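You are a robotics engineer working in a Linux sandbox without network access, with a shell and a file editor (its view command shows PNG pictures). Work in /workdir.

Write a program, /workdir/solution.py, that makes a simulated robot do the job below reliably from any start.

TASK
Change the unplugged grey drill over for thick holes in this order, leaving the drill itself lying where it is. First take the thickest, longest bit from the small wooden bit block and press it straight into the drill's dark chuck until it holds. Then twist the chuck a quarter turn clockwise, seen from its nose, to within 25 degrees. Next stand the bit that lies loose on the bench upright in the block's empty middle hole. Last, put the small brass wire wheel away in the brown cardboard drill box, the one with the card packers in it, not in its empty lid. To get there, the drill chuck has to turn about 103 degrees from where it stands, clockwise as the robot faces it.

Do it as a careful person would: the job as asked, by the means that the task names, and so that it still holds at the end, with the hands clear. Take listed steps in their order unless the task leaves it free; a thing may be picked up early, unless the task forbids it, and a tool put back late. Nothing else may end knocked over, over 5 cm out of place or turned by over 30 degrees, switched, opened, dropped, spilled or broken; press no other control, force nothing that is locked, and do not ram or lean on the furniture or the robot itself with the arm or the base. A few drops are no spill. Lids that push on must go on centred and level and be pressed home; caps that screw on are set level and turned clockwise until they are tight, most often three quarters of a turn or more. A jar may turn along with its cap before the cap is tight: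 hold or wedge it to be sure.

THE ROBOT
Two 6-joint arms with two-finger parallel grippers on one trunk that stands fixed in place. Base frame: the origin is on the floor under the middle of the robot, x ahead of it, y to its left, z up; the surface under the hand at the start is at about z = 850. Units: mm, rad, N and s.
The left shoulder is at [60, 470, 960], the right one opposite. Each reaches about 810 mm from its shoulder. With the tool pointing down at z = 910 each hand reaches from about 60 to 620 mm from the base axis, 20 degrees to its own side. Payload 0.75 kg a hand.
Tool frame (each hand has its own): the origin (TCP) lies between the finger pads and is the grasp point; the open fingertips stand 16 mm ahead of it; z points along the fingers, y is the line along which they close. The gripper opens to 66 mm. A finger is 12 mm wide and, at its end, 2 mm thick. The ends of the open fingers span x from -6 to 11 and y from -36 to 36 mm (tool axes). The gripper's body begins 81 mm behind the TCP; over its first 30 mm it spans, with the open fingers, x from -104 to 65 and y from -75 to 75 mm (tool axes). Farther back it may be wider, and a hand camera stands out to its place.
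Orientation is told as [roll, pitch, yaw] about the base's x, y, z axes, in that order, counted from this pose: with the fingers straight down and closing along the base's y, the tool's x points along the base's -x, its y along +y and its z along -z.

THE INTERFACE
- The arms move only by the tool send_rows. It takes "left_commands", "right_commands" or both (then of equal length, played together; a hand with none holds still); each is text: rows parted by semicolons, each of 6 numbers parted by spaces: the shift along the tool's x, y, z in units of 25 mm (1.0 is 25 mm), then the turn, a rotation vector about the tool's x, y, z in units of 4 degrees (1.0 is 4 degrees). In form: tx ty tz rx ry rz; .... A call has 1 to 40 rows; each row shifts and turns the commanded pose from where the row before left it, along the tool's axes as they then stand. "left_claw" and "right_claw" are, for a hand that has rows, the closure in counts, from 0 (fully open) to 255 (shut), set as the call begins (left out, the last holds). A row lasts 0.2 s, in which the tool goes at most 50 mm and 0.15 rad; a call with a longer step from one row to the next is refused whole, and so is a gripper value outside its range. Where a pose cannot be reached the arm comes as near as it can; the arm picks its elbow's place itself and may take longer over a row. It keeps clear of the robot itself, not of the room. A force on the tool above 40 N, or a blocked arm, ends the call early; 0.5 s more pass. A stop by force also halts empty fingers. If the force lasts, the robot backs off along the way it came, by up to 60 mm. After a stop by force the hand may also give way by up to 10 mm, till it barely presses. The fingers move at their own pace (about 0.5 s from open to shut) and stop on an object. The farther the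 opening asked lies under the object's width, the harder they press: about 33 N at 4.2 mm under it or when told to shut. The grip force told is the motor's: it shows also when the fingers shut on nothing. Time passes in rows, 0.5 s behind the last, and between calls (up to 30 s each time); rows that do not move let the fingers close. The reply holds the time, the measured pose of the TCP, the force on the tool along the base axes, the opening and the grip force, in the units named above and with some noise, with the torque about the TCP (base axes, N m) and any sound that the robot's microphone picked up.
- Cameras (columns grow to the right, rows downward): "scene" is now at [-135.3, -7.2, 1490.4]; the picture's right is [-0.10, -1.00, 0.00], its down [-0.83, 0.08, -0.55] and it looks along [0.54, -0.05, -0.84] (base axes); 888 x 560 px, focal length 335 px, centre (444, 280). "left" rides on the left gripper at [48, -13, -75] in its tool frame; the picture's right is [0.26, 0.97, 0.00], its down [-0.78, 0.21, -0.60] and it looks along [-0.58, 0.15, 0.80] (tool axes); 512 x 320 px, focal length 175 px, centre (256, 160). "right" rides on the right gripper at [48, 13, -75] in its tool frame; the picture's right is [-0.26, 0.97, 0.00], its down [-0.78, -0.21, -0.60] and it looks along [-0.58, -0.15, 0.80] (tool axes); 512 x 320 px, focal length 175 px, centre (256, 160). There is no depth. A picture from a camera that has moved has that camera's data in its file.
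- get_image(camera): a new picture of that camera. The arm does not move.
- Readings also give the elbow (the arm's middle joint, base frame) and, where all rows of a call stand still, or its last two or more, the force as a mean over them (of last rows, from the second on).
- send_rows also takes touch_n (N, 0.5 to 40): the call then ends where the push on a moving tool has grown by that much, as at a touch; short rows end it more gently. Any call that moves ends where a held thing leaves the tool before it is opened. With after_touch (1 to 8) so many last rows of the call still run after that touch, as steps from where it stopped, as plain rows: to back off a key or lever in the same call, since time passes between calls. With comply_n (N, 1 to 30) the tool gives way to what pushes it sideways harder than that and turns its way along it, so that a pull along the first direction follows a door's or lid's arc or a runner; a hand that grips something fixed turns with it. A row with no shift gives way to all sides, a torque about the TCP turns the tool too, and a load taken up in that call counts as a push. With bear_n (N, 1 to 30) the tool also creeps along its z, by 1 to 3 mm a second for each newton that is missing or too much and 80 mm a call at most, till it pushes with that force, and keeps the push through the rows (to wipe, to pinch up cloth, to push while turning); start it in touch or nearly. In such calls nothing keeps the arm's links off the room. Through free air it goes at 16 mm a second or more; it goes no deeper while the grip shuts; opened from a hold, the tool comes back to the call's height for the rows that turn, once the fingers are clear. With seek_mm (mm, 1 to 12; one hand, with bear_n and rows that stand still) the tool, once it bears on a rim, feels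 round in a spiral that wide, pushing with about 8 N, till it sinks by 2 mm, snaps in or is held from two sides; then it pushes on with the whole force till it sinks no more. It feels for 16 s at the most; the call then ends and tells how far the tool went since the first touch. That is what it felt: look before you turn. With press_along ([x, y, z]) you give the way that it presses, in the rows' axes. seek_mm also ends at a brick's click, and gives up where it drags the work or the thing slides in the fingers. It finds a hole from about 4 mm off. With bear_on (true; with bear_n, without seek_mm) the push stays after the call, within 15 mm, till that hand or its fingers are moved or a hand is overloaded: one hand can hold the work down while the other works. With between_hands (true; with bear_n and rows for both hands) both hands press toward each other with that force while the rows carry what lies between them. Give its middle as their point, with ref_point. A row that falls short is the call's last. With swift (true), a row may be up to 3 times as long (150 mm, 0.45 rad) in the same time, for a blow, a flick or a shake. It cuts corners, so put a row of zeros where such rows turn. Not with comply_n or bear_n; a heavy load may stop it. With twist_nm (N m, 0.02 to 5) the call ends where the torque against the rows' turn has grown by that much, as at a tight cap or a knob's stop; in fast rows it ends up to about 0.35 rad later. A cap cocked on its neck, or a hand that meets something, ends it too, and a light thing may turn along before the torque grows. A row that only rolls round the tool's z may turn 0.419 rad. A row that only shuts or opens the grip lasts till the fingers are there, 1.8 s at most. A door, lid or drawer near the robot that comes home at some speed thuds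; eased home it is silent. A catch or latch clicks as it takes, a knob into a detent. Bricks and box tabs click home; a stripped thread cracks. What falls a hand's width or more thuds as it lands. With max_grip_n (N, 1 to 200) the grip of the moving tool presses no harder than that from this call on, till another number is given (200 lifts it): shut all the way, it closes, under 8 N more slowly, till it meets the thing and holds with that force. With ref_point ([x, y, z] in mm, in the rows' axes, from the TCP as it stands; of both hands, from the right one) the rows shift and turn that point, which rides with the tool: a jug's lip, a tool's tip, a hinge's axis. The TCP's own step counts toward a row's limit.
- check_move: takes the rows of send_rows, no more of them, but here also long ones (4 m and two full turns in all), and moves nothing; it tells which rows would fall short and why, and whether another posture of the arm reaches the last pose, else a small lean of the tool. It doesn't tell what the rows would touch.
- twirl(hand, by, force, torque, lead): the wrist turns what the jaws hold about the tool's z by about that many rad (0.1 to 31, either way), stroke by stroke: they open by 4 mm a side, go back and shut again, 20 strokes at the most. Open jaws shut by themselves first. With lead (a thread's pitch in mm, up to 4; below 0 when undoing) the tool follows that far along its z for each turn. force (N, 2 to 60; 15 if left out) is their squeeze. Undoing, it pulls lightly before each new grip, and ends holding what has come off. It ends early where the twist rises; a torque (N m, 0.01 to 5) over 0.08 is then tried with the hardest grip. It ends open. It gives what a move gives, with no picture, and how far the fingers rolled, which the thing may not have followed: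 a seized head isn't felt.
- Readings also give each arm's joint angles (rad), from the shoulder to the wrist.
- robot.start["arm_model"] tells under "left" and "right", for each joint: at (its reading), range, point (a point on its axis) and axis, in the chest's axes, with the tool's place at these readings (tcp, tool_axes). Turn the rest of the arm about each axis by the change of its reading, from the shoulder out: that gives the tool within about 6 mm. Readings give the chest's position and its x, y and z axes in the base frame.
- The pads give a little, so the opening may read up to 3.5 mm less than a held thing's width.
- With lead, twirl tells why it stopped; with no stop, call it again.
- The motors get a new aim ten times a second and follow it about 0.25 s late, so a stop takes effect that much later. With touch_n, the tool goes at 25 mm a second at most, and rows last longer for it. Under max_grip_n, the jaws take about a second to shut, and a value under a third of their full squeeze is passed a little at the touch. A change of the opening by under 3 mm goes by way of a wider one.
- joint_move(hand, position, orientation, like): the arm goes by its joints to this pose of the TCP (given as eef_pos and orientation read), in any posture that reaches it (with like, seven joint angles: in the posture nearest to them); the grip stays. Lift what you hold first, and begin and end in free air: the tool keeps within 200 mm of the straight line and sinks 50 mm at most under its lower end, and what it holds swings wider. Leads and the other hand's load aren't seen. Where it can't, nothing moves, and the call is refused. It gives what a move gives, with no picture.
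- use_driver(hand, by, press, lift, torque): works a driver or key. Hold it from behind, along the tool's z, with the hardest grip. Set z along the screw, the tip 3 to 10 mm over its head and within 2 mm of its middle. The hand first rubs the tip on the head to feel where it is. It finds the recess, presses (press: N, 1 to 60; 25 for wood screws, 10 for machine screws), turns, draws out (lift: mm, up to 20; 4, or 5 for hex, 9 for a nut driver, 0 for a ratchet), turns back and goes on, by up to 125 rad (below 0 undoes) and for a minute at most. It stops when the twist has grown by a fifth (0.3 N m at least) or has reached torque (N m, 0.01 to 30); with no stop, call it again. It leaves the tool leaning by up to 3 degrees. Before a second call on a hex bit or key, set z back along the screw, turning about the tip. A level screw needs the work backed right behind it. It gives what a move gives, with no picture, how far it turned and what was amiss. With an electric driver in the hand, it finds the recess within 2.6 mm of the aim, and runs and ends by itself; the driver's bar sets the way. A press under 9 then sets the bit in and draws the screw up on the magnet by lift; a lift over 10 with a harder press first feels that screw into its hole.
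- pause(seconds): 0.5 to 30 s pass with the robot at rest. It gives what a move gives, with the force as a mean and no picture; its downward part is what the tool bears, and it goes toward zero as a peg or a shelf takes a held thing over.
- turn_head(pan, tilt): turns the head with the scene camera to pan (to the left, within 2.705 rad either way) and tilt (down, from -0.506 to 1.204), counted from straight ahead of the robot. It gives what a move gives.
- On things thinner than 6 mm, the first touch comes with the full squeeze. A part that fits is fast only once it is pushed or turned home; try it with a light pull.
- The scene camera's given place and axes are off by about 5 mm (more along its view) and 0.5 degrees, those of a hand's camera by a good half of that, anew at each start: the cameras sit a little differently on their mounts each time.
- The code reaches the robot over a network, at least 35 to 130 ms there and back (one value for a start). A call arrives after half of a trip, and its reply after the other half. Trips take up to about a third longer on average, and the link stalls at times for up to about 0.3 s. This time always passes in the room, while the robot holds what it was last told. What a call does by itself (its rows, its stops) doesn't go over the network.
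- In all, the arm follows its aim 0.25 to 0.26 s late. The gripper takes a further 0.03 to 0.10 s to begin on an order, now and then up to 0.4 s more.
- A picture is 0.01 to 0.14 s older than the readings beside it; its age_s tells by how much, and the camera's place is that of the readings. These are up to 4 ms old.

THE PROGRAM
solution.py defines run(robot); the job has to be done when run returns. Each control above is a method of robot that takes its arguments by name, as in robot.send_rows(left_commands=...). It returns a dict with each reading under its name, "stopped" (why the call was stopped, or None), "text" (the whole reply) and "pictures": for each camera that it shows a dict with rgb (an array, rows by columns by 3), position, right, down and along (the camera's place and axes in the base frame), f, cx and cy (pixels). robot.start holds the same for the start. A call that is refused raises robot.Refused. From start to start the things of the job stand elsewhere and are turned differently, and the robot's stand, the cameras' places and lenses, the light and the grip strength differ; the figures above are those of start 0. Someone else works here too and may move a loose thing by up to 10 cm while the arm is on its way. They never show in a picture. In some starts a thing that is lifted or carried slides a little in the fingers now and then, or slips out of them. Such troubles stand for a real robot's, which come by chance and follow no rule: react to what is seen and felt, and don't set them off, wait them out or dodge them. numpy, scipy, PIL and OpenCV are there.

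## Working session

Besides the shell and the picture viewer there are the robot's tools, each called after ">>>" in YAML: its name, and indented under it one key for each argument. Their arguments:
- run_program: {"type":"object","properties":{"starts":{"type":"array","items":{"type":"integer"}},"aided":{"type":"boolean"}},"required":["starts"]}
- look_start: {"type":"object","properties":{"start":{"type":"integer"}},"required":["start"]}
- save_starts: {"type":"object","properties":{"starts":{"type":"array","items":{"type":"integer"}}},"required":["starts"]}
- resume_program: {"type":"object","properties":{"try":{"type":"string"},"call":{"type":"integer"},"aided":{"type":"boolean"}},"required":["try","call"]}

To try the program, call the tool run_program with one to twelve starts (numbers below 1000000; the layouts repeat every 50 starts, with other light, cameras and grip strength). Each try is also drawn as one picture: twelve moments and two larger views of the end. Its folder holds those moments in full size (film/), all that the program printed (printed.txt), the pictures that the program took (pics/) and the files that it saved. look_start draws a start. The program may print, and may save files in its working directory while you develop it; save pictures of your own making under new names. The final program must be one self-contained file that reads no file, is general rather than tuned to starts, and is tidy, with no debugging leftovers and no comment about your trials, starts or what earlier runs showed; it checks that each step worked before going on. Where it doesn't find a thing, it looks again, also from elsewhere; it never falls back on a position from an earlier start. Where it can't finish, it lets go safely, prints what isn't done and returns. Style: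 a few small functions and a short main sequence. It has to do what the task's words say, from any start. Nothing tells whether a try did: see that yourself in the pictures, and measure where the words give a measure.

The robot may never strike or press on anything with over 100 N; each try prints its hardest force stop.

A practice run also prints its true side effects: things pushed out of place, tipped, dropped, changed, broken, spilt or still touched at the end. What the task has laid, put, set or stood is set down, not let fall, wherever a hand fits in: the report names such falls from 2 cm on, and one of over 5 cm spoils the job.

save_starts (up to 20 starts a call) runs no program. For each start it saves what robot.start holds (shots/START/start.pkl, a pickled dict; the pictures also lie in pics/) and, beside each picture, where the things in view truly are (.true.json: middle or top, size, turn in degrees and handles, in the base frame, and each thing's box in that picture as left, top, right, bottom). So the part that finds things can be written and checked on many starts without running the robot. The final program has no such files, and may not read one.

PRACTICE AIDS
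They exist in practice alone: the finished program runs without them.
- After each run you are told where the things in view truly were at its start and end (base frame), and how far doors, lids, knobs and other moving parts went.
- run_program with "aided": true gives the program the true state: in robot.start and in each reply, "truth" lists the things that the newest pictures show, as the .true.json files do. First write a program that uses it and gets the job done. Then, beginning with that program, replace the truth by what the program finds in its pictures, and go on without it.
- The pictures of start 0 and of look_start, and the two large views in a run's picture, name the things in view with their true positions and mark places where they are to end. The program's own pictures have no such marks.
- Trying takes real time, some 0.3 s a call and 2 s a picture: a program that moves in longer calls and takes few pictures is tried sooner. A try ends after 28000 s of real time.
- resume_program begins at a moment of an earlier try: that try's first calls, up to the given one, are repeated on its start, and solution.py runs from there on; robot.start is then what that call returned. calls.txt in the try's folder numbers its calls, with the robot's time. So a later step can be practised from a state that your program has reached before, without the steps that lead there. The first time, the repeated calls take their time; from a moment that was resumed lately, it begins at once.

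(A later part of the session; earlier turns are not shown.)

```bash
cd /workdir; ls; wc -l src/*; cat tools/build.sh; cat src/00_head.py src/10_arm.py
```

```text
__pycache__
exp
lib
pics
runs
shots
solution.py
src
start0
tools
view
  113 src/00_head.py
  201 src/10_arm.py
  196 src/20_view.py
  242 src/30_parts.py
  204 src/40_room.py
  361 src/50_job.py
  106 src/90_main.py
 1423 total
#!/bin/bash
# build.sh [exp/x.py] : program (+ experiment) + tracing;  build.sh final : program alone
cd /workdir; cat src/[0-9]*.py > lib/core.py
if [ "$1" = final ]; then cp lib/core.py solution.py; else cat lib/core.py $1 exp/trace.py > solution.py; fi; python3 -m py_compile solution.py
"""Change the drill over: thick bit into the chuck, twist the chuck, loose bit
into the block, wire wheel into the box.

The arms' readings are off by degrees, so the program first calibrates both arms
and all cameras against the grain of the bench. Everything is then measured by
fitting outlines of the known parts to the calibrated pictures.
"""
from copy import copy
from functools import cached_property, lru_cache
from itertools import product

import cv2
import numpy as np
from numpy.linalg import inv
from scipy import ndimage
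from scipy.optimize import least_squares
from scipy.spatial import cKDTree
from scipy.spatial.transform import Rotation

X, Y, Z = np.eye(3)
DEG = np.pi / 180
BENCH = 850.0
AREA_CORNER, AREA_SIZE = np.array([120.0, -640.0]), (720, 1280)


class Trouble(Exception):
    """A step did not go as planned."""


class OutOfReach(Trouble):
    """No pose will do."""


# ---------------------------------------------------------------- geometry

def norm(v):
    return np.linalg.norm(v, axis=-1)


def unit(v):
    return np.asarray(v) / norm(v)[..., None]


def turn(axis, angle=1.0):
    vectors = np.multiply.outer(angle, axis)
    return Rotation.from_rotvec(vectors.reshape(-1, 3)).as_matrix().reshape(vectors.shape + (3,))


def rotvec(matrix):
    return Rotation.from_matrix(matrix[..., :3, :3]).as_rotvec()


def heading(azimuth, elevation=0.0):
    return turn(Z, azimuth) @ turn(Y, -elevation) @ X


def pose(axes, origin):
    result = np.zeros(np.shape(axes)[:-2] + (4, 4))
    result[..., :3, :3], result[..., :3, 3], result[..., 3, 3] = axes, origin, 1
    return result


def apply(frame, points):
    return np.asarray(points) @ frame[:3, :3].T + frame[:3, 3]


def shifted(frame, shift):
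    return pose(frame[:3, :3], frame[:3, 3] + shift)


def ahead(frame, distance, spin=0.0):
    """The frame moved along its own z and spun about it."""
    return frame @ pose(turn(Z, spin), distance * Z)


def about(point, rotation):
    return pose(rotation, point - rotation @ point)


def axes_from(z, x):
    """Right-handed axes with this z and with x as near to the given one as can be."""
    y = unit(np.cross(z, x))
    return np.column_stack([np.cross(y, unit(z)), y, unit(z)])


def straight(start, end, step=20.0):
    """Poses along the straight way from start (left out) to end."""
    shift, spin = end[:3, 3] - start[:3, 3], rotvec(end @ inv(start))
    count = int(max(norm(shift), 300 * norm(spin)) / step) + 1
    share = np.arange(1, count + 1) / count
    return pose(turn(spin, share) @ start[:3, :3], start[:3, 3] + np.outer(share, shift))


def span(start, end, step):
    return np.linspace(start, end, int(np.max(np.abs(np.subtract(end, start))) / step) + 2)


def taper(near, far, step=15.0):
    """Points all through a tapered block, each end given as (z, x from, x to, y from, y to)."""
    return np.array([(x, y, z) for z, x0, x1, y0, y1 in span(near, far, step)
                     for x in span(x0, x1, step) for y in span(y0, y1, step)])


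def brick(xs, ys, zs, step=15.0):
    return taper((zs[0], *xs, *ys), (zs[1], *xs, *ys), step)


def lathe(*profile):
    """Points on a convex round piece, given by (z, radius) pairs."""
    levels = np.concatenate([span(a, b, 6) for a, b in zip(profile, profile[1:])])
    ring = heading(np.arange(24) * 15 * DEG)
    return np.concatenate([z * Z + radius * ring for z, radius in levels])


# -------------------------------------------------------------------- arms

APPROACH = 50


class Arm:
    """One arm. Poses are true ones; joint angles are those that the motors read."""

    FINGERS_DOWN = np.diag([-1.0, 1.0, -1.0])
    STIFFNESS = np.array([130, 90, 330, 60, 60, 20]) * 1000.0
    FINGER = [taper((15.5, -2.5, 8, 0, 2.5), (-30, -15, 20.5, 3, 23), 5),
              taper((-30, -15, 20.5, 3, 23), (-80, -28, 34, 6, 30), 12)]
    BODY = [brick((-32, 32), (-75, 75), (-125, -80)), brick((-112, -40), (-22, 22), (-155, -81)),
            brick((38, 65), (-28, 28), (-112, -80)), lathe((-125, 35), (-230, 38))[::5]]

    def __init__(self, robot, name, call):
        self.name, self.call = name, call
        model = robot.start["arm_model"][name]
        chest = np.round(robot.start["chest position"])
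        joints = np.array(model["point"])[[1, 3, 5]] + chest
        tool = pose(proper(np.transpose(model["tool_axes"])), model["tcp"] + chest)
        self.shoulder = joints[0]
        self.links = norm(np.diff([*joints, tool[:3, 3]], axis=0))
        self.mount = inv(tool) @ camera_pose(robot.start["pictures"][name])
        self.errors = np.zeros(18)  # of the base (6), the joints' zeros (6), the camera (6)
        self.q = self.read_joints(tool)
        self.aim, self.command = self.q, tool
        real = [0, 1, 3, 4, 5, 6]
        self.limits = np.array(model["range"])[real]
        self.limits[1:3] += (self.q - np.array(model["at"])[real])[1:3, None]
        self.limits[2, 0], self.limits[4] = 0.3, (0.3, 1.95)
        self.width, self.angles = robot.start[name + "_width"], model["at"]
        self.held = self.hold = None  # the part in the fingers, and its pose in the tool frame

    @property
    def tip(self):
        """The end of the held bit's shank, in the tool frame."""
        return self.hold[:3, 3]

    def read_chain(self, q):
        """Elbow, wrist and tool pose as the readings have them."""
        upper = turn(Z, q[..., 0]) @ turn(Y, q[..., 1])
        fore = upper @ turn(Y, q[..., 2])
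        hand = fore @ turn(Z, q[..., 3]) @ turn(Y, q[..., 4]) @ turn(Z, q[..., 5])
        elbow = self.shoulder + self.links[0] * upper[..., 2]
        wrist = elbow + self.links[1] * fore[..., 2]
        return elbow, wrist, pose(hand, wrist + self.links[2] * hand[..., 2])

    def read_joints(self, tool):
        upper, fore, hand = self.links
        w = tool[..., :3, 3] - hand * tool[..., :3, 2] - self.shoulder
        waist = np.arctan2(w[..., 1], w[..., 0])
        elbow = np.arccos(np.clip((norm(w) ** 2 - upper ** 2 - fore ** 2) / (2 * upper * fore), -1, 1))
        lean = (np.arctan2(norm(w[..., :2]), w[..., 2])
                - np.arctan2(fore * np.sin(elbow), upper + fore * np.cos(elbow)))
        m = turn(Y, -lean - elbow) @ turn(Z, -waist) @ tool[..., :3, :3]
        return np.stack([waist, lean, elbow, np.arctan2(m[..., 1, 2], m[..., 0, 2]),
                         np.arccos(np.clip(m[..., 2, 2], -1, 1)),
                         np.arctan2(m[..., 2, 1], -m[..., 2, 0])], axis=-1)

    def base(self):
        return shifted(about(self.shoulder, turn(self.errors[3:6])), self.errors[:3])

    def tool(self, q=None):
        return self.base() @ self.read_chain((self.q if q is None else q) + self.errors[6:12])[2]

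    def joints(self, tool):
        return self.read_joints(inv(self.base()) @ tool) - self.errors[6:12]

    def eye(self):
        """The camera's pose in the tool frame."""
        return self.mount @ pose(turn(self.errors[15:18]), self.errors[12:15])

    def hand(self, width):
        """The hand's convex pieces in the tool frame, fingers first."""
        return [(piece + width / 2 * Y) * (1, side, 1) for piece in self.FINGER for side in (1, -1)] + self.BODY

    def load(self):
        return [apply(self.hold, self.held.points[::3])] if self.held else []

    def pieces(self, q, width):
        """The convex pieces of hand and forearm in the room."""
        elbow, wrist = apply(self.base(), self.read_chain(q + self.errors[6:12])[:2])
        forearm = apply(pose(axes_from(elbow - wrist, Y), wrist), lathe((0, 40), (self.links[1], 40))[::5])
        return [apply(self.tool(q), piece) for piece in self.hand(width)] + [forearm]

    def slack(self, q):
        """How far the joints are from the ends of their useful range."""
        return np.minimum(q - self.limits[:, 0], self.limits[:, 1] - q).min(axis=-1)

    def levers(self, q, point=np.zeros(3)):
        """How a point of the tool moves with each joint, a row to a joint."""
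        tools = self.tool(q[..., None, :] + 1e-5 * np.eye(7, 6))
        places = tools[..., :3, :3] @ point + tools[..., :3, 3]
        return (places[..., :6, :] - places[..., 6:, :]) / 1e-5

    def lag(self, q, way):
        """How far the aim must lead joints that move this way (-1 to 1), for friction and weight."""
        reach = norm((self.read_chain(q)[1] - self.shoulder)[..., :2])
        lead = way * np.array([2.6, 0, 6, 3.3, 3.6, 3]) + self.levers(q)[..., 2] * [0, 0.004, 0.011, 0.03, 0.026, 0]
        lead[..., 1] += (way[..., 1] - 1) * (3.5 + 0.035 * reach)
        lead[..., 1:3] -= 1
        return lead / 1000

    def note(self, reply):
        axes = Rotation.from_euler("xyz", reply[self.name + "_orientation"]).as_matrix()
        self.q = self.read_joints(pose(axes @ self.FINGERS_DOWN, reply[self.name + "_eef_pos"]))
        self.width, self.angles = reply[self.name + "_width"], reply[self.name + "_joint angles"]

    def send(self, aims, **options):
        """Plays joint aims, one to a row. Rows count in 0.1 mm and mrad; the rest is carried over."""
        rows = []
        for self.aim in np.array(aims):
            for goal in straight(self.command, self.read_chain(self.aim)[2], 44):
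                step = inv(self.command) @ goal
                shift, spin = step[:3, 3].round(1), rotvec(step).round(3)
                self.command = self.command @ pose(turn(spin), shift)
                rows.append(" ".join(f"{v:.6f}" for v in [*shift / 25, *spin / (4 * DEG)]))
        for first in range(0, len(rows), 40):
            options[self.name + "_commands"] = ";".join(rows[first:first + 40])
            reply = self.call("send_rows", **options)
            if reply["stopped"]:
                self.aim, self.command = self.q, self.read_chain(self.q)[2]
                raise Trouble(f"the {self.name} arm was stopped ({reply['stopped']})")

    def nudge(self, aim):
        """Sets a nearby joint aim outright, which is steadier than a row."""
        tool = self.read_chain(aim)[2]
        angles = Rotation.from_matrix(tool[:3, :3] @ self.FINGERS_DOWN).as_euler("xyz")
        try:
            self.call("joint_move", hand=self.name, position=list(tool[:3, 3]), orientation=list(angles),
                      like=list(self.angles))
            self.aim, self.command = aim, tool
        except Trouble:
            self.send([aim])
        if self.held and self.width < 2:
            raise Trouble(f"the {self.held.name} has slipped out of the fingers")

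    def gap(self, goal, point):
        return apply(goal, point) - apply(self.tool(), point)

    def steer(self, goal, point):
        """The joint angles that bring a point of the tool to where a nearby goal has it, and each joint's way."""
        gap, levers = self.gap(goal, point), self.levers(self.q, point)
        change = self.joints(goal) - self.q
        change -= np.clip(change, -0.008, 0.008)
        change += (gap - change @ levers) @ np.linalg.pinv(levers)
        return self.q + change, np.clip(change / (np.abs(change).max() + 1e-9) * 4 * min(norm(gap), 1), -1, 1)

    def settle(self, goal, point, within, tries):
        """Nudges a point of the tool to the goal, learning by how much each joint falls short either way."""
        short = np.zeros((2, 6))
        for _ in range(tries):
            if norm(self.gap(goal, point)) > within:
                target, way = self.steer(goal, point)
                ways = np.clip([-way, way], 0, 1)
                self.nudge(target + self.lag(self.q, way) + (ways * short).sum(axis=0))
                short += 0.5 * ways * np.clip(target - self.q, -0.004, 0.004)

    def press(self, goal, point, force):
        """Steers for the goal while that point of the tool pushes with this force."""
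        target, way = self.steer(goal, point)
        self.nudge(target + self.lag(self.q, way) + self.levers(self.q, point) @ force / self.STIFFNESS)

    def relax(self):
        self.nudge(self.q + self.lag(self.q, np.zeros(6)))

    def follow(self, path):
        """Follows joint angles, leading each joint by its friction."""
        steps = np.diff([self.q, *path], axis=0)
        if np.abs(steps).max() > 1:
            raise Trouble(f"the {self.name} arm cannot go that way")
        aims = path + self.lag(path, np.clip(steps / 0.001, -1, 1))
        self.send([*aims, aims[-1]])

    def path(self, stops):
        """Joint angles from the present ones through these stops, a row's length apart."""
        fine = np.concatenate([np.linspace(a, b, 60) for a, b in zip([self.q, *stops], stops)])
        steps = inv(self.tool(fine[:-1])) @ self.tool(fine[1:])
        rows = np.cumsum([0, *np.maximum(norm(steps[:, :3, 3]) / 32, norm(rotvec(steps)) / 0.125)])
        marks = np.linspace(0, rows[-1], int(rows[-1]) + 2)[1:]
        return np.column_stack([np.interp(marks, rows, joint) for joint in fine.T])

    def move(self, goal, step=8.0):
        """Moves the tool, or what it holds, straight to where the goal has it."""
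        hold = self.hold if self.held else np.eye(4)
        self.follow(self.joints(straight(self.tool() @ hold, goal @ hold, step) @ inv(hold)))

    def grip(self, opening, force=200):
        """Sets the fingers, which lets go of what they held, and tells how wide they then stand."""
        self.held = None
        self.send([self.aim] * 3, max_grip_n=force, **{self.name + "_claw": round(255 * (1 - opening / 66))})
        return self.width

    def draw_out(self, distance):
        """Draws the held bit back along its length."""
        self.move(ahead(self.tool() @ self.hold, -distance) @ inv(self.hold), 3)

    def withdraw(self):
        self.move(ahead(self.tool(), -APPROACH))
```

```bash
cd /workdir; cat src/20_view.py src/30_parts.py
```

```text
# ----------------------------------------------------------------- cameras

def proper(axes):
    return Rotation.from_matrix(axes).as_matrix()


def camera_pose(picture):
    axes = np.column_stack([picture["right"], picture["down"], picture["along"]])
    return pose(proper(axes), picture["position"])


def blur(image, sigma):
    return cv2.GaussianBlur(image, None, sigma)


def sample(image, pixels, method=cv2.INTER_LINEAR):
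    """The image at these pixels, which come in rows and columns; zero outside of it."""
    return cv2.remap(image, np.float32(pixels), None, method)


class View:
    """A picture with the pose of its camera."""

    def __init__(self, picture, arm=None):
        self.rgb, self.arm, self.f = np.asarray(picture["rgb"]), arm, picture["f"]
        self.lens = np.array([[self.f, 0, picture["cx"] - 0.5], [0, self.f, picture["cy"] - 0.5], Z])
        self.pose = self.told = camera_pose(picture)
        self.q = arm.read_joints(self.told @ inv(arm.mount)) if arm else None
        self.matches, self.hands = None, {}

    @property
    def place(self):
        return self.pose[:3, 3]

    def project(self, points):
        seen = (np.asarray(points) - self.place) @ self.pose[:3, :3] @ self.lens.T
        return np.where(seen[..., 2:] > 5, seen[..., :2] / np.maximum(seen[..., 2:], 5), -1e3)

    def hit(self, pixels, height=BENCH):
        """Where the rays through these pixels reach the given height."""
        rays = np.insert(np.asarray(pixels, float), 2, 1, axis=-1) @ (self.pose[:3, :3] @ inv(self.lens)).T
        return self.place + rays * (height - self.place[2]) / rays[..., 2:]

    def from_above(self, image, height=BENCH):
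        """The image laid onto a level plane, one pixel to a millimetre: columns are x, rows y."""
        plane = np.column_stack([X, Y, np.append(AREA_CORNER, height) - self.place])
        warp = self.lens @ self.pose[:3, :3].T @ plane
        flat = cv2.warpPerspective(image, warp, AREA_SIZE, flags=cv2.INTER_LINEAR | cv2.WARP_INVERSE_MAP)
        rows, columns = np.ogrid[:AREA_SIZE[1], :AREA_SIZE[0]]
        flat[warp[2, 0] * columns + warp[2, 1] * rows + warp[2, 2] <= 0] = 0
        return flat

    def riding(self, arm):
        """This view as seen from that arm's tool frame."""
        view = copy(self)
        view.free, view.pose = self.free, inv(arm.tool(self.hands[arm][0])) @ self.pose
        return view

    def cover(self, pieces):
        """The pixels that these convex pieces take up."""
        mask = np.zeros(self.rgb.shape[:2], np.uint8)
        for piece in pieces:
            ahead = piece[(piece - self.place) @ self.pose[:3, 2] > 5]
            if len(ahead):
                cv2.fillConvexPoly(mask, cv2.convexHull(np.int32(self.project(ahead).round())), 1)
        return mask

    @cached_property
    def free(self):
        """One where the robot does not hide the room, else zero."""
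        hidden = self.cover(piece for arm, state in self.hands.items()
                            for piece in arm.pieces(*state)[:4 if arm is self.arm else None])
        return np.float32(cv2.erode(1 - hidden, np.ones((7, 7)), borderValue=0))

    @property
    @lru_cache(16)
    def shades(self):
        """Lightness and two colour differences, scaled so that edges count alike in all three."""
        red, green, blue = cv2.split(np.sqrt(np.float32(self.rgb) + 4))
        return cv2.merge([green, 4 * (red - green), 3 * (green - blue)])

    @property
    @lru_cache(16)
    def tints(self):
        """How olive, light, steely and edgy each pixel is, the bench being zero."""
        red, green, blue = cv2.split(blur(np.float32(self.rgb), 0.6))
        edges = norm(np.hypot(*np.gradient(blur(self.shades, 0.6), axis=(0, 1))))
        tints = cv2.merge([25 * (green - (red + blue) / 2) / (red + 15), 2 * np.log(green + 10),
                           8 * (1.08 * green - red) / (blur(red, 8) + 15), 2 * edges / (blur(edges, 4) + 0.2)])
        return tints - np.median(tints[red > 1.4 * blue + 6], axis=0)

    def grain(self):
        """Features of the bench's surface: their places, pixels and descriptors."""
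        red, blue = self.rgb[..., 0].astype(float), self.rgb[..., 2]
        brown = cv2.morphologyEx(np.uint8(red > 1.4 * blue + 6), cv2.MORPH_CLOSE, np.ones((3, 3)))
        mask = cv2.erode(self.from_above(brown), np.ones((9, 9)))
        grey = self.from_above(cv2.cvtColor(self.rgb, cv2.COLOR_RGB2GRAY))
        keys, descriptors = cv2.SIFT_create(contrastThreshold=0.01).detectAndCompute(grey, mask)
        places = np.array([[*(key.pt + AREA_CORNER), BENCH] for key in keys]).reshape(-1, 3)
        return places, self.project(places), descriptors


class Rig:
    """Both arms and the scene camera, calibrated against each other."""

    SCENE_SPREAD = np.repeat([5, 0.01], 3)
    ARM_SPREAD = np.repeat([4, 0.01, 0.015, 0.06, 3, 0.005], 3)

    def __init__(self, robot):
        self.robot, self.sounds = robot, ""
        self.arms = self.left, self.right = Arm(robot, "left", self.call), Arm(robot, "right", self.call)
        self.errors = np.zeros(42)
        self.views = []
        self.reference = self.reference_grain = None

    def call(self, control, **arguments):
        """Works a control, and notes the readings and sounds in its reply."""
        try:
            reply = getattr(self.robot, control)(**arguments)
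        except self.robot.Refused as refusal:
            raise Trouble(refusal) from None
        for arm in self.arms:
            if arm.name + "_eef_pos" in reply:
                arm.note(reply)
        self.sounds += reply.get("heard", "")
        return reply

    def scene(self):
        view = View(self.call("get_image", camera="scene")["pictures"]["scene"])
        if self.reference is None:
            self.reference, self.reference_grain = view, view.grain()
        view.pose = self.reference.pose
        self.keep(view)
        return view

    def look(self, arm):
        self.call("pause", seconds=0.5)
        view = View(self.call("get_image", camera=arm.name)["pictures"][arm.name], arm)
        arm.q, view.pose = view.q, arm.tool(view.q) @ arm.eye()
        self.keep(view)
        if self.match(view):
            self.calibrate()
        return view

    def keep(self, view):
        view.hands = {arm: (arm.q, arm.width) for arm in self.arms}
        self.views.append(view)

    def match(self, view):
        """Pairs the bench's grain in a hand's picture with that in the scene picture."""
        places, pixels, descriptors = view.grain()
        known_places, known_pixels, known = self.reference_grain
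        if len(places) < 20:
            return False
        pairs = np.array([(a.queryIdx, a.trainIdx) for a, b in cv2.BFMatcher().knnMatch(descriptors, known, k=2)
                          if a.distance < 0.8 * b.distance
                          and norm(places[a.queryIdx] - known_places[a.trainIdx]) < 120])
        if len(pairs) < 20:
            return False
        agree = cv2.findHomography(places[pairs[:, 0], :2], known_places[pairs[:, 1], :2], cv2.RANSAC, 1.5)[1]
        pairs = pairs[agree.ravel() > 0]
        if len(pairs) < 20:
            return False
        pairs = pairs[::len(pairs) // 150 + 1]
        view.matches = pixels[pairs[:, 0]], known_pixels[pairs[:, 1]]
        return True

    def assume(self, errors):
        """Places all views by these errors, which count in units of their usual spread."""
        scene = errors[:6] * self.SCENE_SPREAD
        for view in self.views:
            if view.arm is None:
                view.pose = self.reference.told @ pose(turn(scene[3:]), scene[:3])
        for arm, own in (self.left, errors[6:24]), (self.right, errors[24:]):
            arm.errors = own * self.ARM_SPREAD
            views = [view for view in self.views if view.arm is arm]
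            if views:
                for view, camera in zip(views, arm.tool(np.array([view.q for view in views])) @ arm.eye()):
                    view.pose = camera

    def calibrate(self):
        def misfit(errors):
            self.assume(errors)
            gaps = [errors]
            for view in self.views:
                if view.matches:
                    seen = view.hit(view.matches[0])
                    blur = np.hypot(0.4, 0.2 * norm(seen - view.place) ** 2 / (view.place[2] - BENCH) / view.f)
                    gap = (seen - self.reference.hit(view.matches[1]))[:, :2] / blur[:, None]
                    gaps.append((gap / (1 + gap ** 2) ** 0.25).ravel())
            return np.concatenate(gaps)

        self.errors = least_squares(misfit, self.errors, method="lm", ftol=1e-4, max_nfev=1500).x
        self.assume(self.errors)


# ------------------------------------------------------------------- parts

OLIVE, LIGHT, STEELY, EDGY = range(4)
FAINT, CLEAR, STARK = 0.14, 0.22, 0.33  # grades of clearness: the less is known of a place, the more is asked
LYING, LEANING = axes_from(X, Z), axes_from(heading(0, 30 * DEG), Z)
REVERSED = pose(turn(X, np.pi), 0)


def clue(tint, start, end, reach):
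    """Seen from above, there is more of this tint along a line than at some reach from it."""
    line = np.linspace(start, end, 6)
    return tint, line, line + reach


def ring_clue(tint, radius, other, squash=1.0, part=(0, 330)):
    ring = heading(np.linspace(*part, 12) * DEG)[:, :2] * (squash, 1)
    return tint, radius * ring, other * ring


class Part:
    """A thing to be found.

    shapes: groups of convex pieces; the edge of each group shows in a picture.
    rests: the ways it can rest, each as height, axes and clues.
    spread: how far it may be shifted and turned, in its own axes, from where the clues put it.
    fluff: convex pieces that take up room but show no edge.
    veil: the radius of a disc at z = 0 that hides the edges behind it.
    """

    def __init__(self, name, shapes, rests, spread, fluff=(), veil=0):
        self.name, self.shapes, self.rests, self.spread, self.veil = name, shapes, rests, np.array(spread), veil
        self.points = np.concatenate([piece for shape in (*shapes, fluff) for piece in shape])
        self.middle = (self.points.min(axis=0) + self.points.max(axis=0)) / 2


def bit(name, radius, length):
    shank, flutes = lathe((0, 0.97 * radius), (-29, 0.97 * radius)), lathe((-29, 0.9 * radius), (3 - length, 0.9 * radius), (-length, 0.3))
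    clues = [clue(STEELY, (-4, 0), (8 - length, 0), (0, side * (radius + 3))) for side in (1, -1)]
    clues += [clue(STEELY, (-6, -1), (-16, 1), (22, 0)), clue(STEELY, (6 - length, -1), (16 - length, 1), (-22, 0))]
    part = Part(name, [[shank, flutes]], [(radius, LYING, clues)], (0.3, 3, 4, 0.05, 0.003, 0))
    part.radius, part.length = radius, length
    return part


def hole(x, side):
    return brick((x - side / 2, x + side / 2), (-side / 2, side / 2), (0, 0))


THICK_BIT, LOOSE_BIT, THIN_BIT = bit("thick bit", 4, 106), bit("loose bit", 3, 94), bit("thin bit", 2, 82)
CHUCK = [lathe((0, 8.7), (6.5, 8.7)), lathe((6.5, 12.1), (15.5, 12.1)), lathe((15.5, 16.7), (43, 16.3))]
DRILL = Part(
    "drill",
    [[*CHUCK, lathe((43, 15), (49, 26.3), (60, 29.7), (110, 34), (200, 34))]],
    [(30, LYING, [*(clue(OLIVE, (56, 22 * side), (150, 27 * side), (0, 16 * side)) for side in (1, -1)),
                  *(clue(STEELY, (6, 2 * side), (38, 10 * side), (0, 16 * side)) for side in (1, -1)),
                  clue(LIGHT, (52, -10), (52, 10), (-16, 0)), clue(STEELY, (195, 0), (190, 85), (45, 0))])],
    (6, 3, 6, 0.04, 0.07, 0))
NOSE = Part("chuck", [CHUCK, [lathe((0, 8.7), (0, 8.7))]], [], (1, 1, 1, 0.005, 0.005, 0))
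BLOCK = Part(
    "bit block",
    [[brick((-60, 60), (-20, 20), (-30, 0), 6)], [brick((-60, 60), (-20, 20), (0, 0))], [hole(0, 7)],
     [lathe((0, 1.7), (60, 1.7)) - 42 * X]],
    [(30, np.eye(3), [*(clue(LIGHT, (-52, 14 * side), (52, 14 * side), (0, 16 * side)) for side in (1, -1)),
                      *(clue(LIGHT, (54 * side, -14), (54 * side, 14), (16 * side, 0)) for side in (1, -1)),
                      clue(OLIVE, (-52, -10), (52, -10), (0, 50))])],
    (4, 4, 0.5, 0.003, 0.003, 0.05))
BRISTLES = [ring_clue(OLIVE, 19, 32, part=(0, 165)), ring_clue(OLIVE, 19, 32, part=(180, 345)),
            ring_clue(OLIVE, 19, 5), ring_clue(STEELY, 7, 32)]
WHEEL = Part(
    "wire wheel",
    [[lathe((5.5, 13.2), (5.5, 13.2))], [lathe((-5.5, 13.2), (-5.5, 13.2)), lathe((-5.5, 3), (-41.5, 3))]],
    [(41.5, np.eye(3), BRISTLES), (7, REVERSED[:3, :3], BRISTLES),
     (23.5, LEANING, [*(clue(OLIVE, (-4, 16 * side), (4, 20 * side), (0, 15 * side)) for side in (1, -1)),
                      *(clue(STEELY, (-21, 0), (-35, 0), (0, 12 * side)) for side in (1, -1)),
                      ring_clue(OLIVE, 19, 60, squash=0.5)])],
    (3, 3, 2, 0.04, 0.02, 0), [lathe((-2, 24), (2, 24))], veil=23)
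WALLS = np.array([point for point in brick((-104, 104), (-124, 124), (-74, 0), 8)
                  if abs(point[0]) == 104 or abs(point[1]) == 124])
BOX = Part(
    "drill box",
    [[WALLS[WALLS[:, 2] == 0]], [WALLS]],
    [(74, np.eye(3), [*(clue(EDGY, (-90, 124 * side), (90, 124 * side), (0, -10 * side)) for side in (1, -1)),
                      *(clue(EDGY, (104 * side, -110), (104 * side, 110), (-10 * side, 0)) for side in (1, -1))])],
    (3, 3, 1, 0.003, 0.003, 0.03), [brick((-104, 104), (-124, 124), (-74, -74))])


# ------------------------------------------------------------------ seeing

def chart(views, grid):
    """The tints at these points, from all views, the sharpest counting most."""
    total, weights = 0, 1e-6
    for view in views:
        pixels = view.project(grid)
        sharpness = view.f * (view.place - grid)[..., 2] / norm(view.place - grid) ** 2
        weight = (sample(view.free, pixels) * np.clip(sharpness, 0, 0.5) ** 2)[..., None]
        total, weights = total + weight * sample(view.tints, pixels), weights + weight
    return np.float32(total / weights)


def candidates(part, views, before=(), near=None, count=6):
    """The poses on the bench that best meet the part's clues, leaving out what was there before."""
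    found, pad = [], 125
    low, high = ((200, -570), (740, 570)) if near is None else (near[:2] - 170, near[:2] + 170)
    xs, ys = (np.arange(first - 2 * pad, last + 2 * pad, 2) for first, last in zip(low, high))
    for height, axes, clues in part.rests:
        grid = np.stack(np.meshgrid(xs, ys, BENCH + height), axis=-1)[:, :, 0]
        tints = (chart(views, grid) - chart(before, grid)).transpose(2, 0, 1).copy()
        grid = grid[pad:-pad, pad:-pad]
        windows = np.lib.stride_tricks.sliding_window_view(tints, grid.shape[:2], axis=(1, 2))
        for yaw in np.arange(0, 360, 4) * DEG:
            score = 1
            for tint, *lines in clues:
                more, less = np.int32(np.round(np.array(lines) @ turn(Z, yaw)[:2, :2].T / 2)) + pad
                contrast = sum(np.tanh(windows[tint, a[1], a[0]] - windows[tint, b[1], b[0]]) for a, b in zip(more, less))
                score = score * np.maximum(contrast / len(more), 0)
            best = np.unravel_index(score.argmax(), score.shape)
            found.append((score[best] ** (1 / len(clues)), pose(turn(Z, yaw) @ axes, grid[best])))
    kept = []
    for score, place in sorted(found, key=lambda entry: -entry[0]):
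        if all(norm((place - other)[:3, 3]) > 25 or norm(rotvec(place @ inv(other))) > 2.5 for _, other in kept):
            kept.append((score, place))
    return kept[:count]


def tumbles(part, place, eye):
    """Other poses of a fallen part that look much like this one from afar."""
    if part is WHEEL:
        spot = place[:3, 3] + (eye - place[:3, 3]) * (BENCH + 23 - place[2, 3]) / (eye[2] - place[2, 3])
        return pose(turn(Z, np.arange(0, 360, 15) * DEG) @ LEANING, spot)
    if part not in (THICK_BIT, LOOSE_BIT):
        return []
    ends = apply(place, [0 * Z, -part.length * Z])
    raised = [ends + (eye - ends) * (rise / (eye - ends)[:, 2])[:, None] for rise in product(range(0, 61, 12), repeat=2)]
    return [ahead(pose(axes_from(a - b, Z), (a + b) / 2), part.length / 2) for a, b in raised]


def outline(part, place, view):
    """Points of the part that make its edges in this view, and the edges' normals in the picture."""
    points, normals = [np.zeros((0, 3))], [np.zeros((0, 2))]
    for shape in part.shapes:
        rims = [rim(piece, place, view) for piece in shape]
        for own, (rim_points, rim_normals, _) in enumerate(rims):
            pixels, shown = view.project(apply(place, rim_points)), np.ones(len(rim_points), bool)
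            for other, (_, _, sides) in enumerate(rims):
                shown &= other == own or (pixels @ sides[:, :2].T + sides[:, 2]).max(axis=1) > 0.3
            points.append(rim_points[shown])
            normals.append(rim_normals[shown])
    points, eye = np.concatenate(points), apply(inv(place), view.place)
    crossings = points + (eye - points) * points[:, 2:] / (points - eye)[:, 2:]
    shown = (points[:, 2] * eye[2] > 0) | (norm(crossings) >= part.veil)
    return points[shown], np.concatenate(normals)[shown]


def rim(piece, place, view):
    """Points round a convex piece as the view has it, their normals, and the lines of its sides."""
    pixels = view.project(apply(place, piece))
    near = np.abs(pixels - view.lens[:2, 2]).max(axis=1) < 900
    if near.sum() < 4:
        return np.zeros((0, 3)), np.zeros((0, 2)), Z[None]
    corners = cv2.convexHull(np.float32(pixels[near]), returnPoints=False).ravel()
    corners = piece[near][[*corners, corners[0]]]
    pixels = view.project(apply(place, corners))
    lengths = norm(np.diff(pixels, axis=0)) + 1e-9
    normals = np.diff(pixels, axis=0)[:, ::-1] * (1, -1) / lengths[:, None]
    along = np.interp(np.arange(0.7, lengths.sum(), 2.5), [0, *lengths.cumsum()], np.arange(len(corners)))
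    side = along.astype(int)
    points = corners[side] + (along - side)[:, None] * np.diff(corners, axis=0)[side]
    return points, normals[side], np.column_stack([normals, -(normals * pixels[1:]).sum(axis=1)])


def varied(place, change):
    return place @ pose(turn(change[..., 3:]), change[..., :3])


ACROSS = np.arange(-20, 20.1, 0.25)


def profiles(part, place, view):
    """The picture's edge strength across each outline point, and how these points shift with the pose."""
    points, normals = outline(part, place, view)
    pixels = np.array([view.project(apply(other, points)) for other in varied(place, 1e-4 * np.eye(7, 6))])
    shifts = ((pixels[:6] - pixels[6]) * normals).sum(axis=-1).T / 1e-4
    lines = pixels[6][:, None] + ACROSS[:, None] * normals[:, None]
    if not len(lines):
        return np.zeros((0, len(ACROSS))), shifts
    sideways = normals[:, None, ::-1] * (1, -1)
    shades = sum(sample(view.shades, lines + step * sideways, cv2.INTER_CUBIC) for step in (-1.5, -0.5, 0.5, 1.5))
    free = sample(view.free, lines)
    slopes = ndimage.gaussian_filter1d(shades, 1.5, axis=1, order=1) * free[..., None]
    edges, reddening = norm(slopes), slopes[..., 1]
    outside = np.roll(ndimage.uniform_filter1d(edges, 12, axis=1), -11, axis=1)
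    strength = (1.4 * edges + 0.6 * reddening) / (ndimage.gaussian_filter1d(edges, 6, axis=1) + 2 * outside + 0.6)
    shown = free[:, len(ACROSS) // 2] > 0.5
    return np.where(free > 0.5, strength - 0.35, 0)[shown], shifts[shown]


def climb(score, best, scatter):
    """The peak of a rugged score near best: by drawing ever closer tries, then along each axis."""
    chance = np.random.default_rng(0)
    for _ in range(8):
        tries = chance.multivariate_normal(best, scatter, 300)
        steps = tries[np.argsort(-score(tries))[:25]] - best
        best, scatter = best + steps.mean(axis=0), 0.8 * steps.T @ steps / len(steps) + 0.2 * scatter
    for axis in np.eye(len(best)):
        tries = best + np.outer(np.linspace(-1.3, 1.3, 81) ** 3, axis)
        best = tries[score(tries).argmax()]
    return best


def fit(part, guess, views, spread=None):
    """The pose near the guess at which the part's outlines lie best on the edges in the views."""
    def score(tries):
        columns = np.clip((tries - change) * spread @ shifts.T * 4 + len(ACROSS) / 2, 0, len(ACROSS) - 1)
        return strength[np.arange(len(strength)), columns.astype(int)].sum(axis=1) - 0.5 * norm(tries) ** 2

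    spread, change = part.spread if spread is None else np.array(spread), np.zeros(6)
    for softness, scatter in (8, 1), (3, 0.1), (1, 0.01):
        strength, shifts = map(np.concatenate, zip(*(profiles(part, varied(guess, change * spread), view) for view in views)))
        strength = ndimage.gaussian_filter1d(strength, softness, axis=1)
        change = climb(score, change, scatter * np.eye(6))
    return varied(guess, change * spread)


def clearness(part, place, views):
    """How well the outlines lie on edges: near zero by chance, near one for a true pose."""
    strength = np.concatenate([profiles(part, place, view)[0][:, len(ACROSS) // 2] for view in views])
    return strength.sum() / (len(strength) + 5)


def right_way_round(part, place, views):
    """A bit's pose or its reverse: the one with the shank where the looks change less along the bit."""
    ends, unrest = (place, ahead(place, -part.length) @ REVERSED), np.zeros(2)
    for view in views:
        across = part.radius * unit(np.cross(place[:3, 2], place[:3, 3] - view.place))
        strips = [view.project(apply(end, span(-4 * Z, -26 * Z, 0.5)) + span(-across, across, 1)[:, None]) for end in ends]
        if all(sample(view.free, strip).min() > 0.5 for strip in strips):
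            shades = np.array([sample(view.shades, strip) for strip in strips])
            unrest += norm(ndimage.gaussian_filter1d(shades, 4, axis=2, order=1)).mean(axis=(1, 2))
    if unrest.max() <= 1.2 * unrest.min():
        raise Trouble(f"the ends of the {part.name} cannot be told apart")
    return ends[unrest.argmin()]
```

```bash
cd /workdir; cat src/40_room.py src/90_main.py
```

```text
# -------------------------------------------------------------------- room

class Room(Rig):
    """What is known of the things on the bench, and how the hands get about among them."""

    PARK = (250, 450, 0, 0, 0)
    SURVEY = [(330, 400, 0, 20, 0), (460, 380, -60, 0, 20), (480, 230, -170, 20, 0), (390, 80, -150, 15, 0),
              (290, 200, -110, -15, -15), (280, 50, -30, -10, 0), (330, 250, 30, 0, -20)]
    SIGHT = axes_from(Z - 0.15 * X, X)  # where a hand's camera sees past its fingers

    def __init__(self, robot):
        super().__init__(robot)
        self.places, self.seated = {}, set()
        self.before = self.home = None  # the scene after the last step, and the drill's first place
        self.bare = self.clutter = self.cord = np.zeros((0, 3))
        self.front = self.twisted = 0
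        self.chance = np.random.default_rng(0)

    def other(self, arm):
        return self.left if arm is self.right else self.right

    def high_pose(self, arm, x, y, yaw, pitch, roll):
        """A pose well above the bench, mirrored for the right arm."""
        side = 1 if arm is self.left else -1
        axes = Rotation.from_euler("xyz", [side * roll, pitch, side * yaw], degrees=True).as_matrix()
        return pose(axes @ Arm.FINGERS_DOWN, (x, side * y, BENCH + 225))

    def obstacles(self, arm, but=None):
        other = self.other(arm)
        things = self.points_of(set(self.places) - {but})
        load = [apply(other.tool(), piece) for piece in other.load()]
        return cKDTree(np.concatenate([self.clutter, self.cord, *things, *load, *other.pieces(other.q, other.width)]))

    def clearances(self, pieces, tools, obstacles):
        """How far each piece of a hand is from the obstacles and the bench, at each of these poses."""
        result = []
        for piece in pieces:
            points = piece @ tools[:, :3, :3].transpose(0, 2, 1) + tools[:, None, :3, 3]
            bench = np.maximum(points[..., 2] - BENCH, self.front - points[..., 0])
            result.append(np.minimum(obstacles.query(points, distance_upper_bound=50)[0], bench).min(axis=1))
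        return np.array(result)

    def choose(self, options, opening=None, but=None):
        """Of options (cost, arm, poses, ...) the one that is cheapest, with reach and clearance counted in."""
        obstacles = {arm: self.obstacles(arm, but) for arm in self.arms}
        ranked = []
        for cost, arm, tools, *rest in options:
            q = arm.joints(np.array(tools))
            slack = arm.slack(q).min()
            if slack > 0.02 and np.abs(np.diff(q, axis=0)).max(initial=0) < 1:
                strain = 7 * max(1 - slack / 0.35, 0) ** 2 + 0.1 * norm(q[0] - arm.q)
                ranked.append((cost + strain, arm, np.array(tools), *rest))
        least, best = 150, None
        for cost, arm, tools, *rest in sorted(ranked, key=lambda option: option[0]):
            if cost < least:
                pieces = arm.hand(opening or arm.width) + arm.load()
                cost += 10 * np.exp(-self.clearances(pieces, tools, obstacles[arm]).min(axis=1) / 6).sum()
            if cost < least:
                least, best = cost, (arm, tools, *rest)
        if best is None:
            raise OutOfReach("no pose is both within reach and clear")
        return best

    def travel(self, arm, goal):
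        """Goes to the goal by the joints, the shoulder raised on the way as needed; if stopped, a little way back."""
        obstacles, pieces = self.obstacles(arm), arm.hand(arm.width) + arm.load()
        start, end, up = arm.q, arm.joints(goal), -np.eye(6)[1]
        least, best = np.inf, None
        for first, last in sorted(product((0, 0.12, 0.25, 0.45), repeat=2), key=sum):
            path, cost = arm.path([start + first * up, end + last * up, end]), first + last
            if cost < least:
                cost += 5 * np.exp(-self.clearances(pieces, arm.tool(path), obstacles).min(axis=0)[:-1] / 10).sum()
            if cost < least:
                least, best = cost, path
        try:
            arm.follow(best)
        except Trouble:
            arm.follow(np.array([start, *best[:norm(best - arm.q).argmin()]])[:-4:-1])
            raise

    def park(self, arm):
        self.travel(arm, self.high_pose(arm, *self.PARK))

    def survey(self):
        """Looks over the whole bench with all three cameras."""
        for arm in self.arms:
            self.park(arm)
            arm.relax()
        self.call("turn_head", pan=0, tilt=0.9)
        views = [self.scene()]
        for arm in self.arms:
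            for stop in self.SURVEY:
                arm.follow(arm.path([arm.joints(self.high_pose(arm, *stop))]))
                views.append(self.look(arm))
            self.park(arm)
        if min(sum(view.arm is arm for view in self.views if view.matches) for arm in self.arms) < 4:
            raise Trouble("the bench's grain cannot be made out")
        self.bare = np.concatenate([view.hit(view.matches[0]) for view in self.views if view.matches])
        self.front = np.percentile(self.bare[:, 0], 0.3) - 20
        return views

    def points_of(self, parts):
        return [apply(place, part.points) for part, place in self.places.items() if part in parts]

    def remoteness(self, points, parts=()):
        """How far the points are, seen from above, from bare bench or from these parts."""
        return cKDTree(np.concatenate([self.bare, *self.points_of(parts)])[:, :2]).query(points[:, :2])[0]

    def map_clutter(self):
        """Takes whatever is far from both bare bench and known things to be tall clutter."""
        cells = brick((self.front + 50, 900), (-850, 850), (BENCH, BENCH + 200), 25)
        unknown = cells[self.remoteness(cells, self.places) > 75]
        self.clutter = cells[cKDTree(unknown).query(cells)[0] < 45]

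    def map_cord(self):
        """Finds the cells of space that look like cord from every side."""
        grid = np.float32(np.mgrid[200:800:5, -600:400:5, BENCH + 5:BENCH + 200:5].transpose(1, 2, 3, 0))
        thin = empty = 0
        for view in self.views:
            likeness = cv2.dilate(np.minimum(blur(view.tints[..., OLIVE], 0.7), view.tints[..., STEELY] + 0.3), None)
            narrow = likeness - cv2.morphologyEx(likeness, cv2.MORPH_OPEN, np.ones((17, 17)))
            pixels = view.project(grid.reshape(len(grid), -1, 3))
            empty = empty + sample(view.free * np.clip(2.5 * (1 - likeness), 0, 1), pixels)
            thin = thin + sample(view.free * (narrow > 0.7), pixels)
        cord = ((thin > 2.5) & (empty < 0.95)).reshape(grid.shape[:3])
        strands = ndimage.label(ndimage.binary_dilation(cord), np.ones((3, 3, 3)))[0]
        cord = grid[cord & (np.bincount(strands[cord], minlength=strands.max() + 1) > 60)[strands]]
        things = cKDTree(np.concatenate([self.clutter, *self.points_of(self.places)]))
        self.cord = cord[(things.query(cord)[0] > 10) & (self.remoteness(cord, [DRILL]) < 60)]

    def inspect(self, arm, point, distance, count=2, taken=(), elevations=(50, 65, 80)):
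        """Looks at a point from several sides, other than those already taken."""
        views, taken = [], list(taken)
        for _ in range(count):
            options = []
            for azimuth, elevation, spin in product(range(0, 360, 30), elevations, range(10, 360, 45)):
                side = heading(azimuth * DEG, elevation * DEG)
                axes = axes_from(-side, heading(spin * DEG)) @ self.SIGHT.T
                alike = sum(np.exp(-3 * norm(side - other) ** 2) for other in taken)
                options.append((2 * alike + 0.2 * self.chance.random(), arm, [pose(axes, point + distance * side - axes @ arm.mount[:3, 3])]))
            self.travel(arm, self.choose(options)[1][0])
            views.append(self.look(arm))
            taken.append(unit(views[-1].place - point))
        return views

    def search(self, part, views, guesses, spread=None):
        """Notes the part at the place that these views show best, of guesses that come with a score."""
        self.places.pop(part, None)
        others = cKDTree(np.concatenate([self.clutter, *self.points_of(self.places)]))
        most = 0.45 * CLEAR
        for score, guess in guesses:
            points = apply(guess, part.points)
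            shown = sum(sample(view.free, view.project(points[None])).mean() for view in views)
            if score > most and shown > 0.7 * len(views[:2]) and self.remoteness(points, [BOX]).min() < 40:
                place = fit(part, guess, views, spread)
                score *= clearness(part, place, views)
                if score > most and np.median(others.query(apply(place, part.points))[0]) > 3:
                    most, self.places[part] = score, place
        return part in self.places

    def search_near(self, part, views):
        """Looks for the part round its last place, be it moved or fallen."""
        last = self.places[part]
        spot = apply(last, part.middle)
        if self.search(part, views, candidates(part, views, near=spot)) and self.confirm(part, views, least=STARK):
            return
        fallen = [(0.7, guess) for guess in tumbles(part, last, self.reference.place)]
        fallen += [(score, guess) for view in views for score, place in candidates(part, [view], near=spot)
                   for guess in tumbles(part, place, view.place)]
        self.search(part, views, fallen, (4, 4, 6, 0.07, 0.06, 0))

    def confirm(self, part, views, spread=None, least=CLEAR):
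        """Refines the part's place, and tells whether the views, the last of them too, show it there."""
        place = fit(part, self.places[part], views, spread)
        seen = min(clearness(part, place, views), 1.5 * clearness(part, place, views[-1:])) > least
        if seen:
            self.places[part] = place
        return seen

    def locate(self, part, arm, distance=190, count=2, least=CLEAR):
        """Finds the part from close by: near where it was last, else where the scene has changed, else anywhere."""
        for attempt in range(6):
            if attempt in (2, 4):
                views, before = ([self.overview()], [self.before]) if attempt == 2 else (self.survey(), [])
                self.search(part, views, candidates(part, views, before))
            if part not in self.places:
                continue
            try:
                views = self.inspect(arm, apply(self.places[part], part.middle), distance, count)
            except OutOfReach:
                del self.places[part]
                continue
            if self.confirm(part, views, least=least if attempt < 4 else CLEAR):
                return views
            if attempt % 2 == 0:
                self.search_near(part, views)
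        raise Trouble(f"the {part.name} is nowhere to be seen")

    def overview(self):
        for arm in self.arms:
            self.park(arm)
        return self.scene()



# ------------------------------------------------------------------- steps

def look_round(room):
    """look over the bench"""
    views = room.survey()
    for part in DRILL, BLOCK, LOOSE_BIT, WHEEL, BOX:
        room.search(part, views, candidates(part, views))
    room.map_clutter()
    room.map_cord()


def chuck_thick_bit(room):
    """press the thick bit into the chuck"""
    if THICK_BIT not in room.seated:
        if room.right.held is not THICK_BIT:
            take_thick_bit(room)
        insert_thick_bit(room)
    check_seated(room, THICK_BIT)
    keep_drill_in_place(room)


def twist_chuck(room):
    """twist the chuck a quarter turn"""
    for _ in range(8):
        if room.twisted > TWIST - 6 * DEG:
            check_seated(room, THICK_BIT)
            return keep_drill_in_place(room)
        twist_stroke(room)
    raise Trouble("the chuck does not turn")


def stand_loose_bit(room):
    """stand the loose bit in the block's middle hole"""
    if LOOSE_BIT not in room.seated:
        if room.right.held is not LOOSE_BIT:
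            take_lying_bit(room, LOOSE_BIT)
        insert_loose_bit(room)
    check_seated(room, LOOSE_BIT)
    room.park(room.right)


def box_wheel(room):
    """put the wire wheel in the drill box"""
    arm = room.left
    for _ in range(3):
        room.locate(BOX, arm, 280)
        if arm.held is not WHEEL:
            views = room.locate(WHEEL, arm, least=FAINT if in_box(room, WHEEL) else STARK)
            if in_box(room, WHEEL):
                return
            take_wheel(room, views)
        box = room.places[BOX]
        spots = [apply(box, (-np.sign(box[0, 0]) * x, y, -71)) for x in (28, 45) for y in (-30, 0, 30)]
        set_down(room, arm, spots, BOX)
    raise Trouble("the wire wheel does not stay in the box")


def clear_hands(room):
    """get the hands clear"""
    for arm in room.arms:
        back_off(room, arm)
        if arm.held:
            set_down(room, arm, room.chance.choice(room.bare[room.bare[:, 0] > room.front + 100], 25))
        room.park(arm)


def back_off(room, arm):
    """Frees a hand from whatever it touches. What it still holds it keeps; what it lost is sought under it."""
    if arm.held and arm.width < 2:
        place, (height, axes, _) = arm.tool() @ arm.hold, arm.held.rests[-1]
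        room.places[arm.held] = pose(turn(Z, np.arctan2(*place[1::-1, 2])) @ axes, (*place[:2, 3], BENCH + height))
        arm.grip(20)
    if arm.tool()[2, 3] > BENCH + 120:
        return
    if not arm.held:
        arm.grip(min(arm.width + 20, 66))
        arm.withdraw()
        return
    if arm.held in SEATS:
        arm.draw_out(20)
    arm.move(shifted(arm.tool(), 30 * Z))


def attempt(step, room, times=8):
    for count in range(times):
        try:
            for arm in room.arms if count else ():
                back_off(room, arm)
            step(room)
            room.before = room.scene()
            return True
        except Trouble as trouble:
            print(f"Trying to {step.__doc__}: {trouble}")
    return False


def run(robot):
    room = Room(robot)
    steps = [look_round, chuck_thick_bit, twist_chuck, stand_loose_bit, box_wheel]
    while steps and attempt(steps[0], room):
        steps.pop(0)
    if not attempt(clear_hands, room):
        steps.append(clear_hands)
    print("Not done: " + "; ".join(step.__doc__ for step in steps) if steps else "The job is done.")
```

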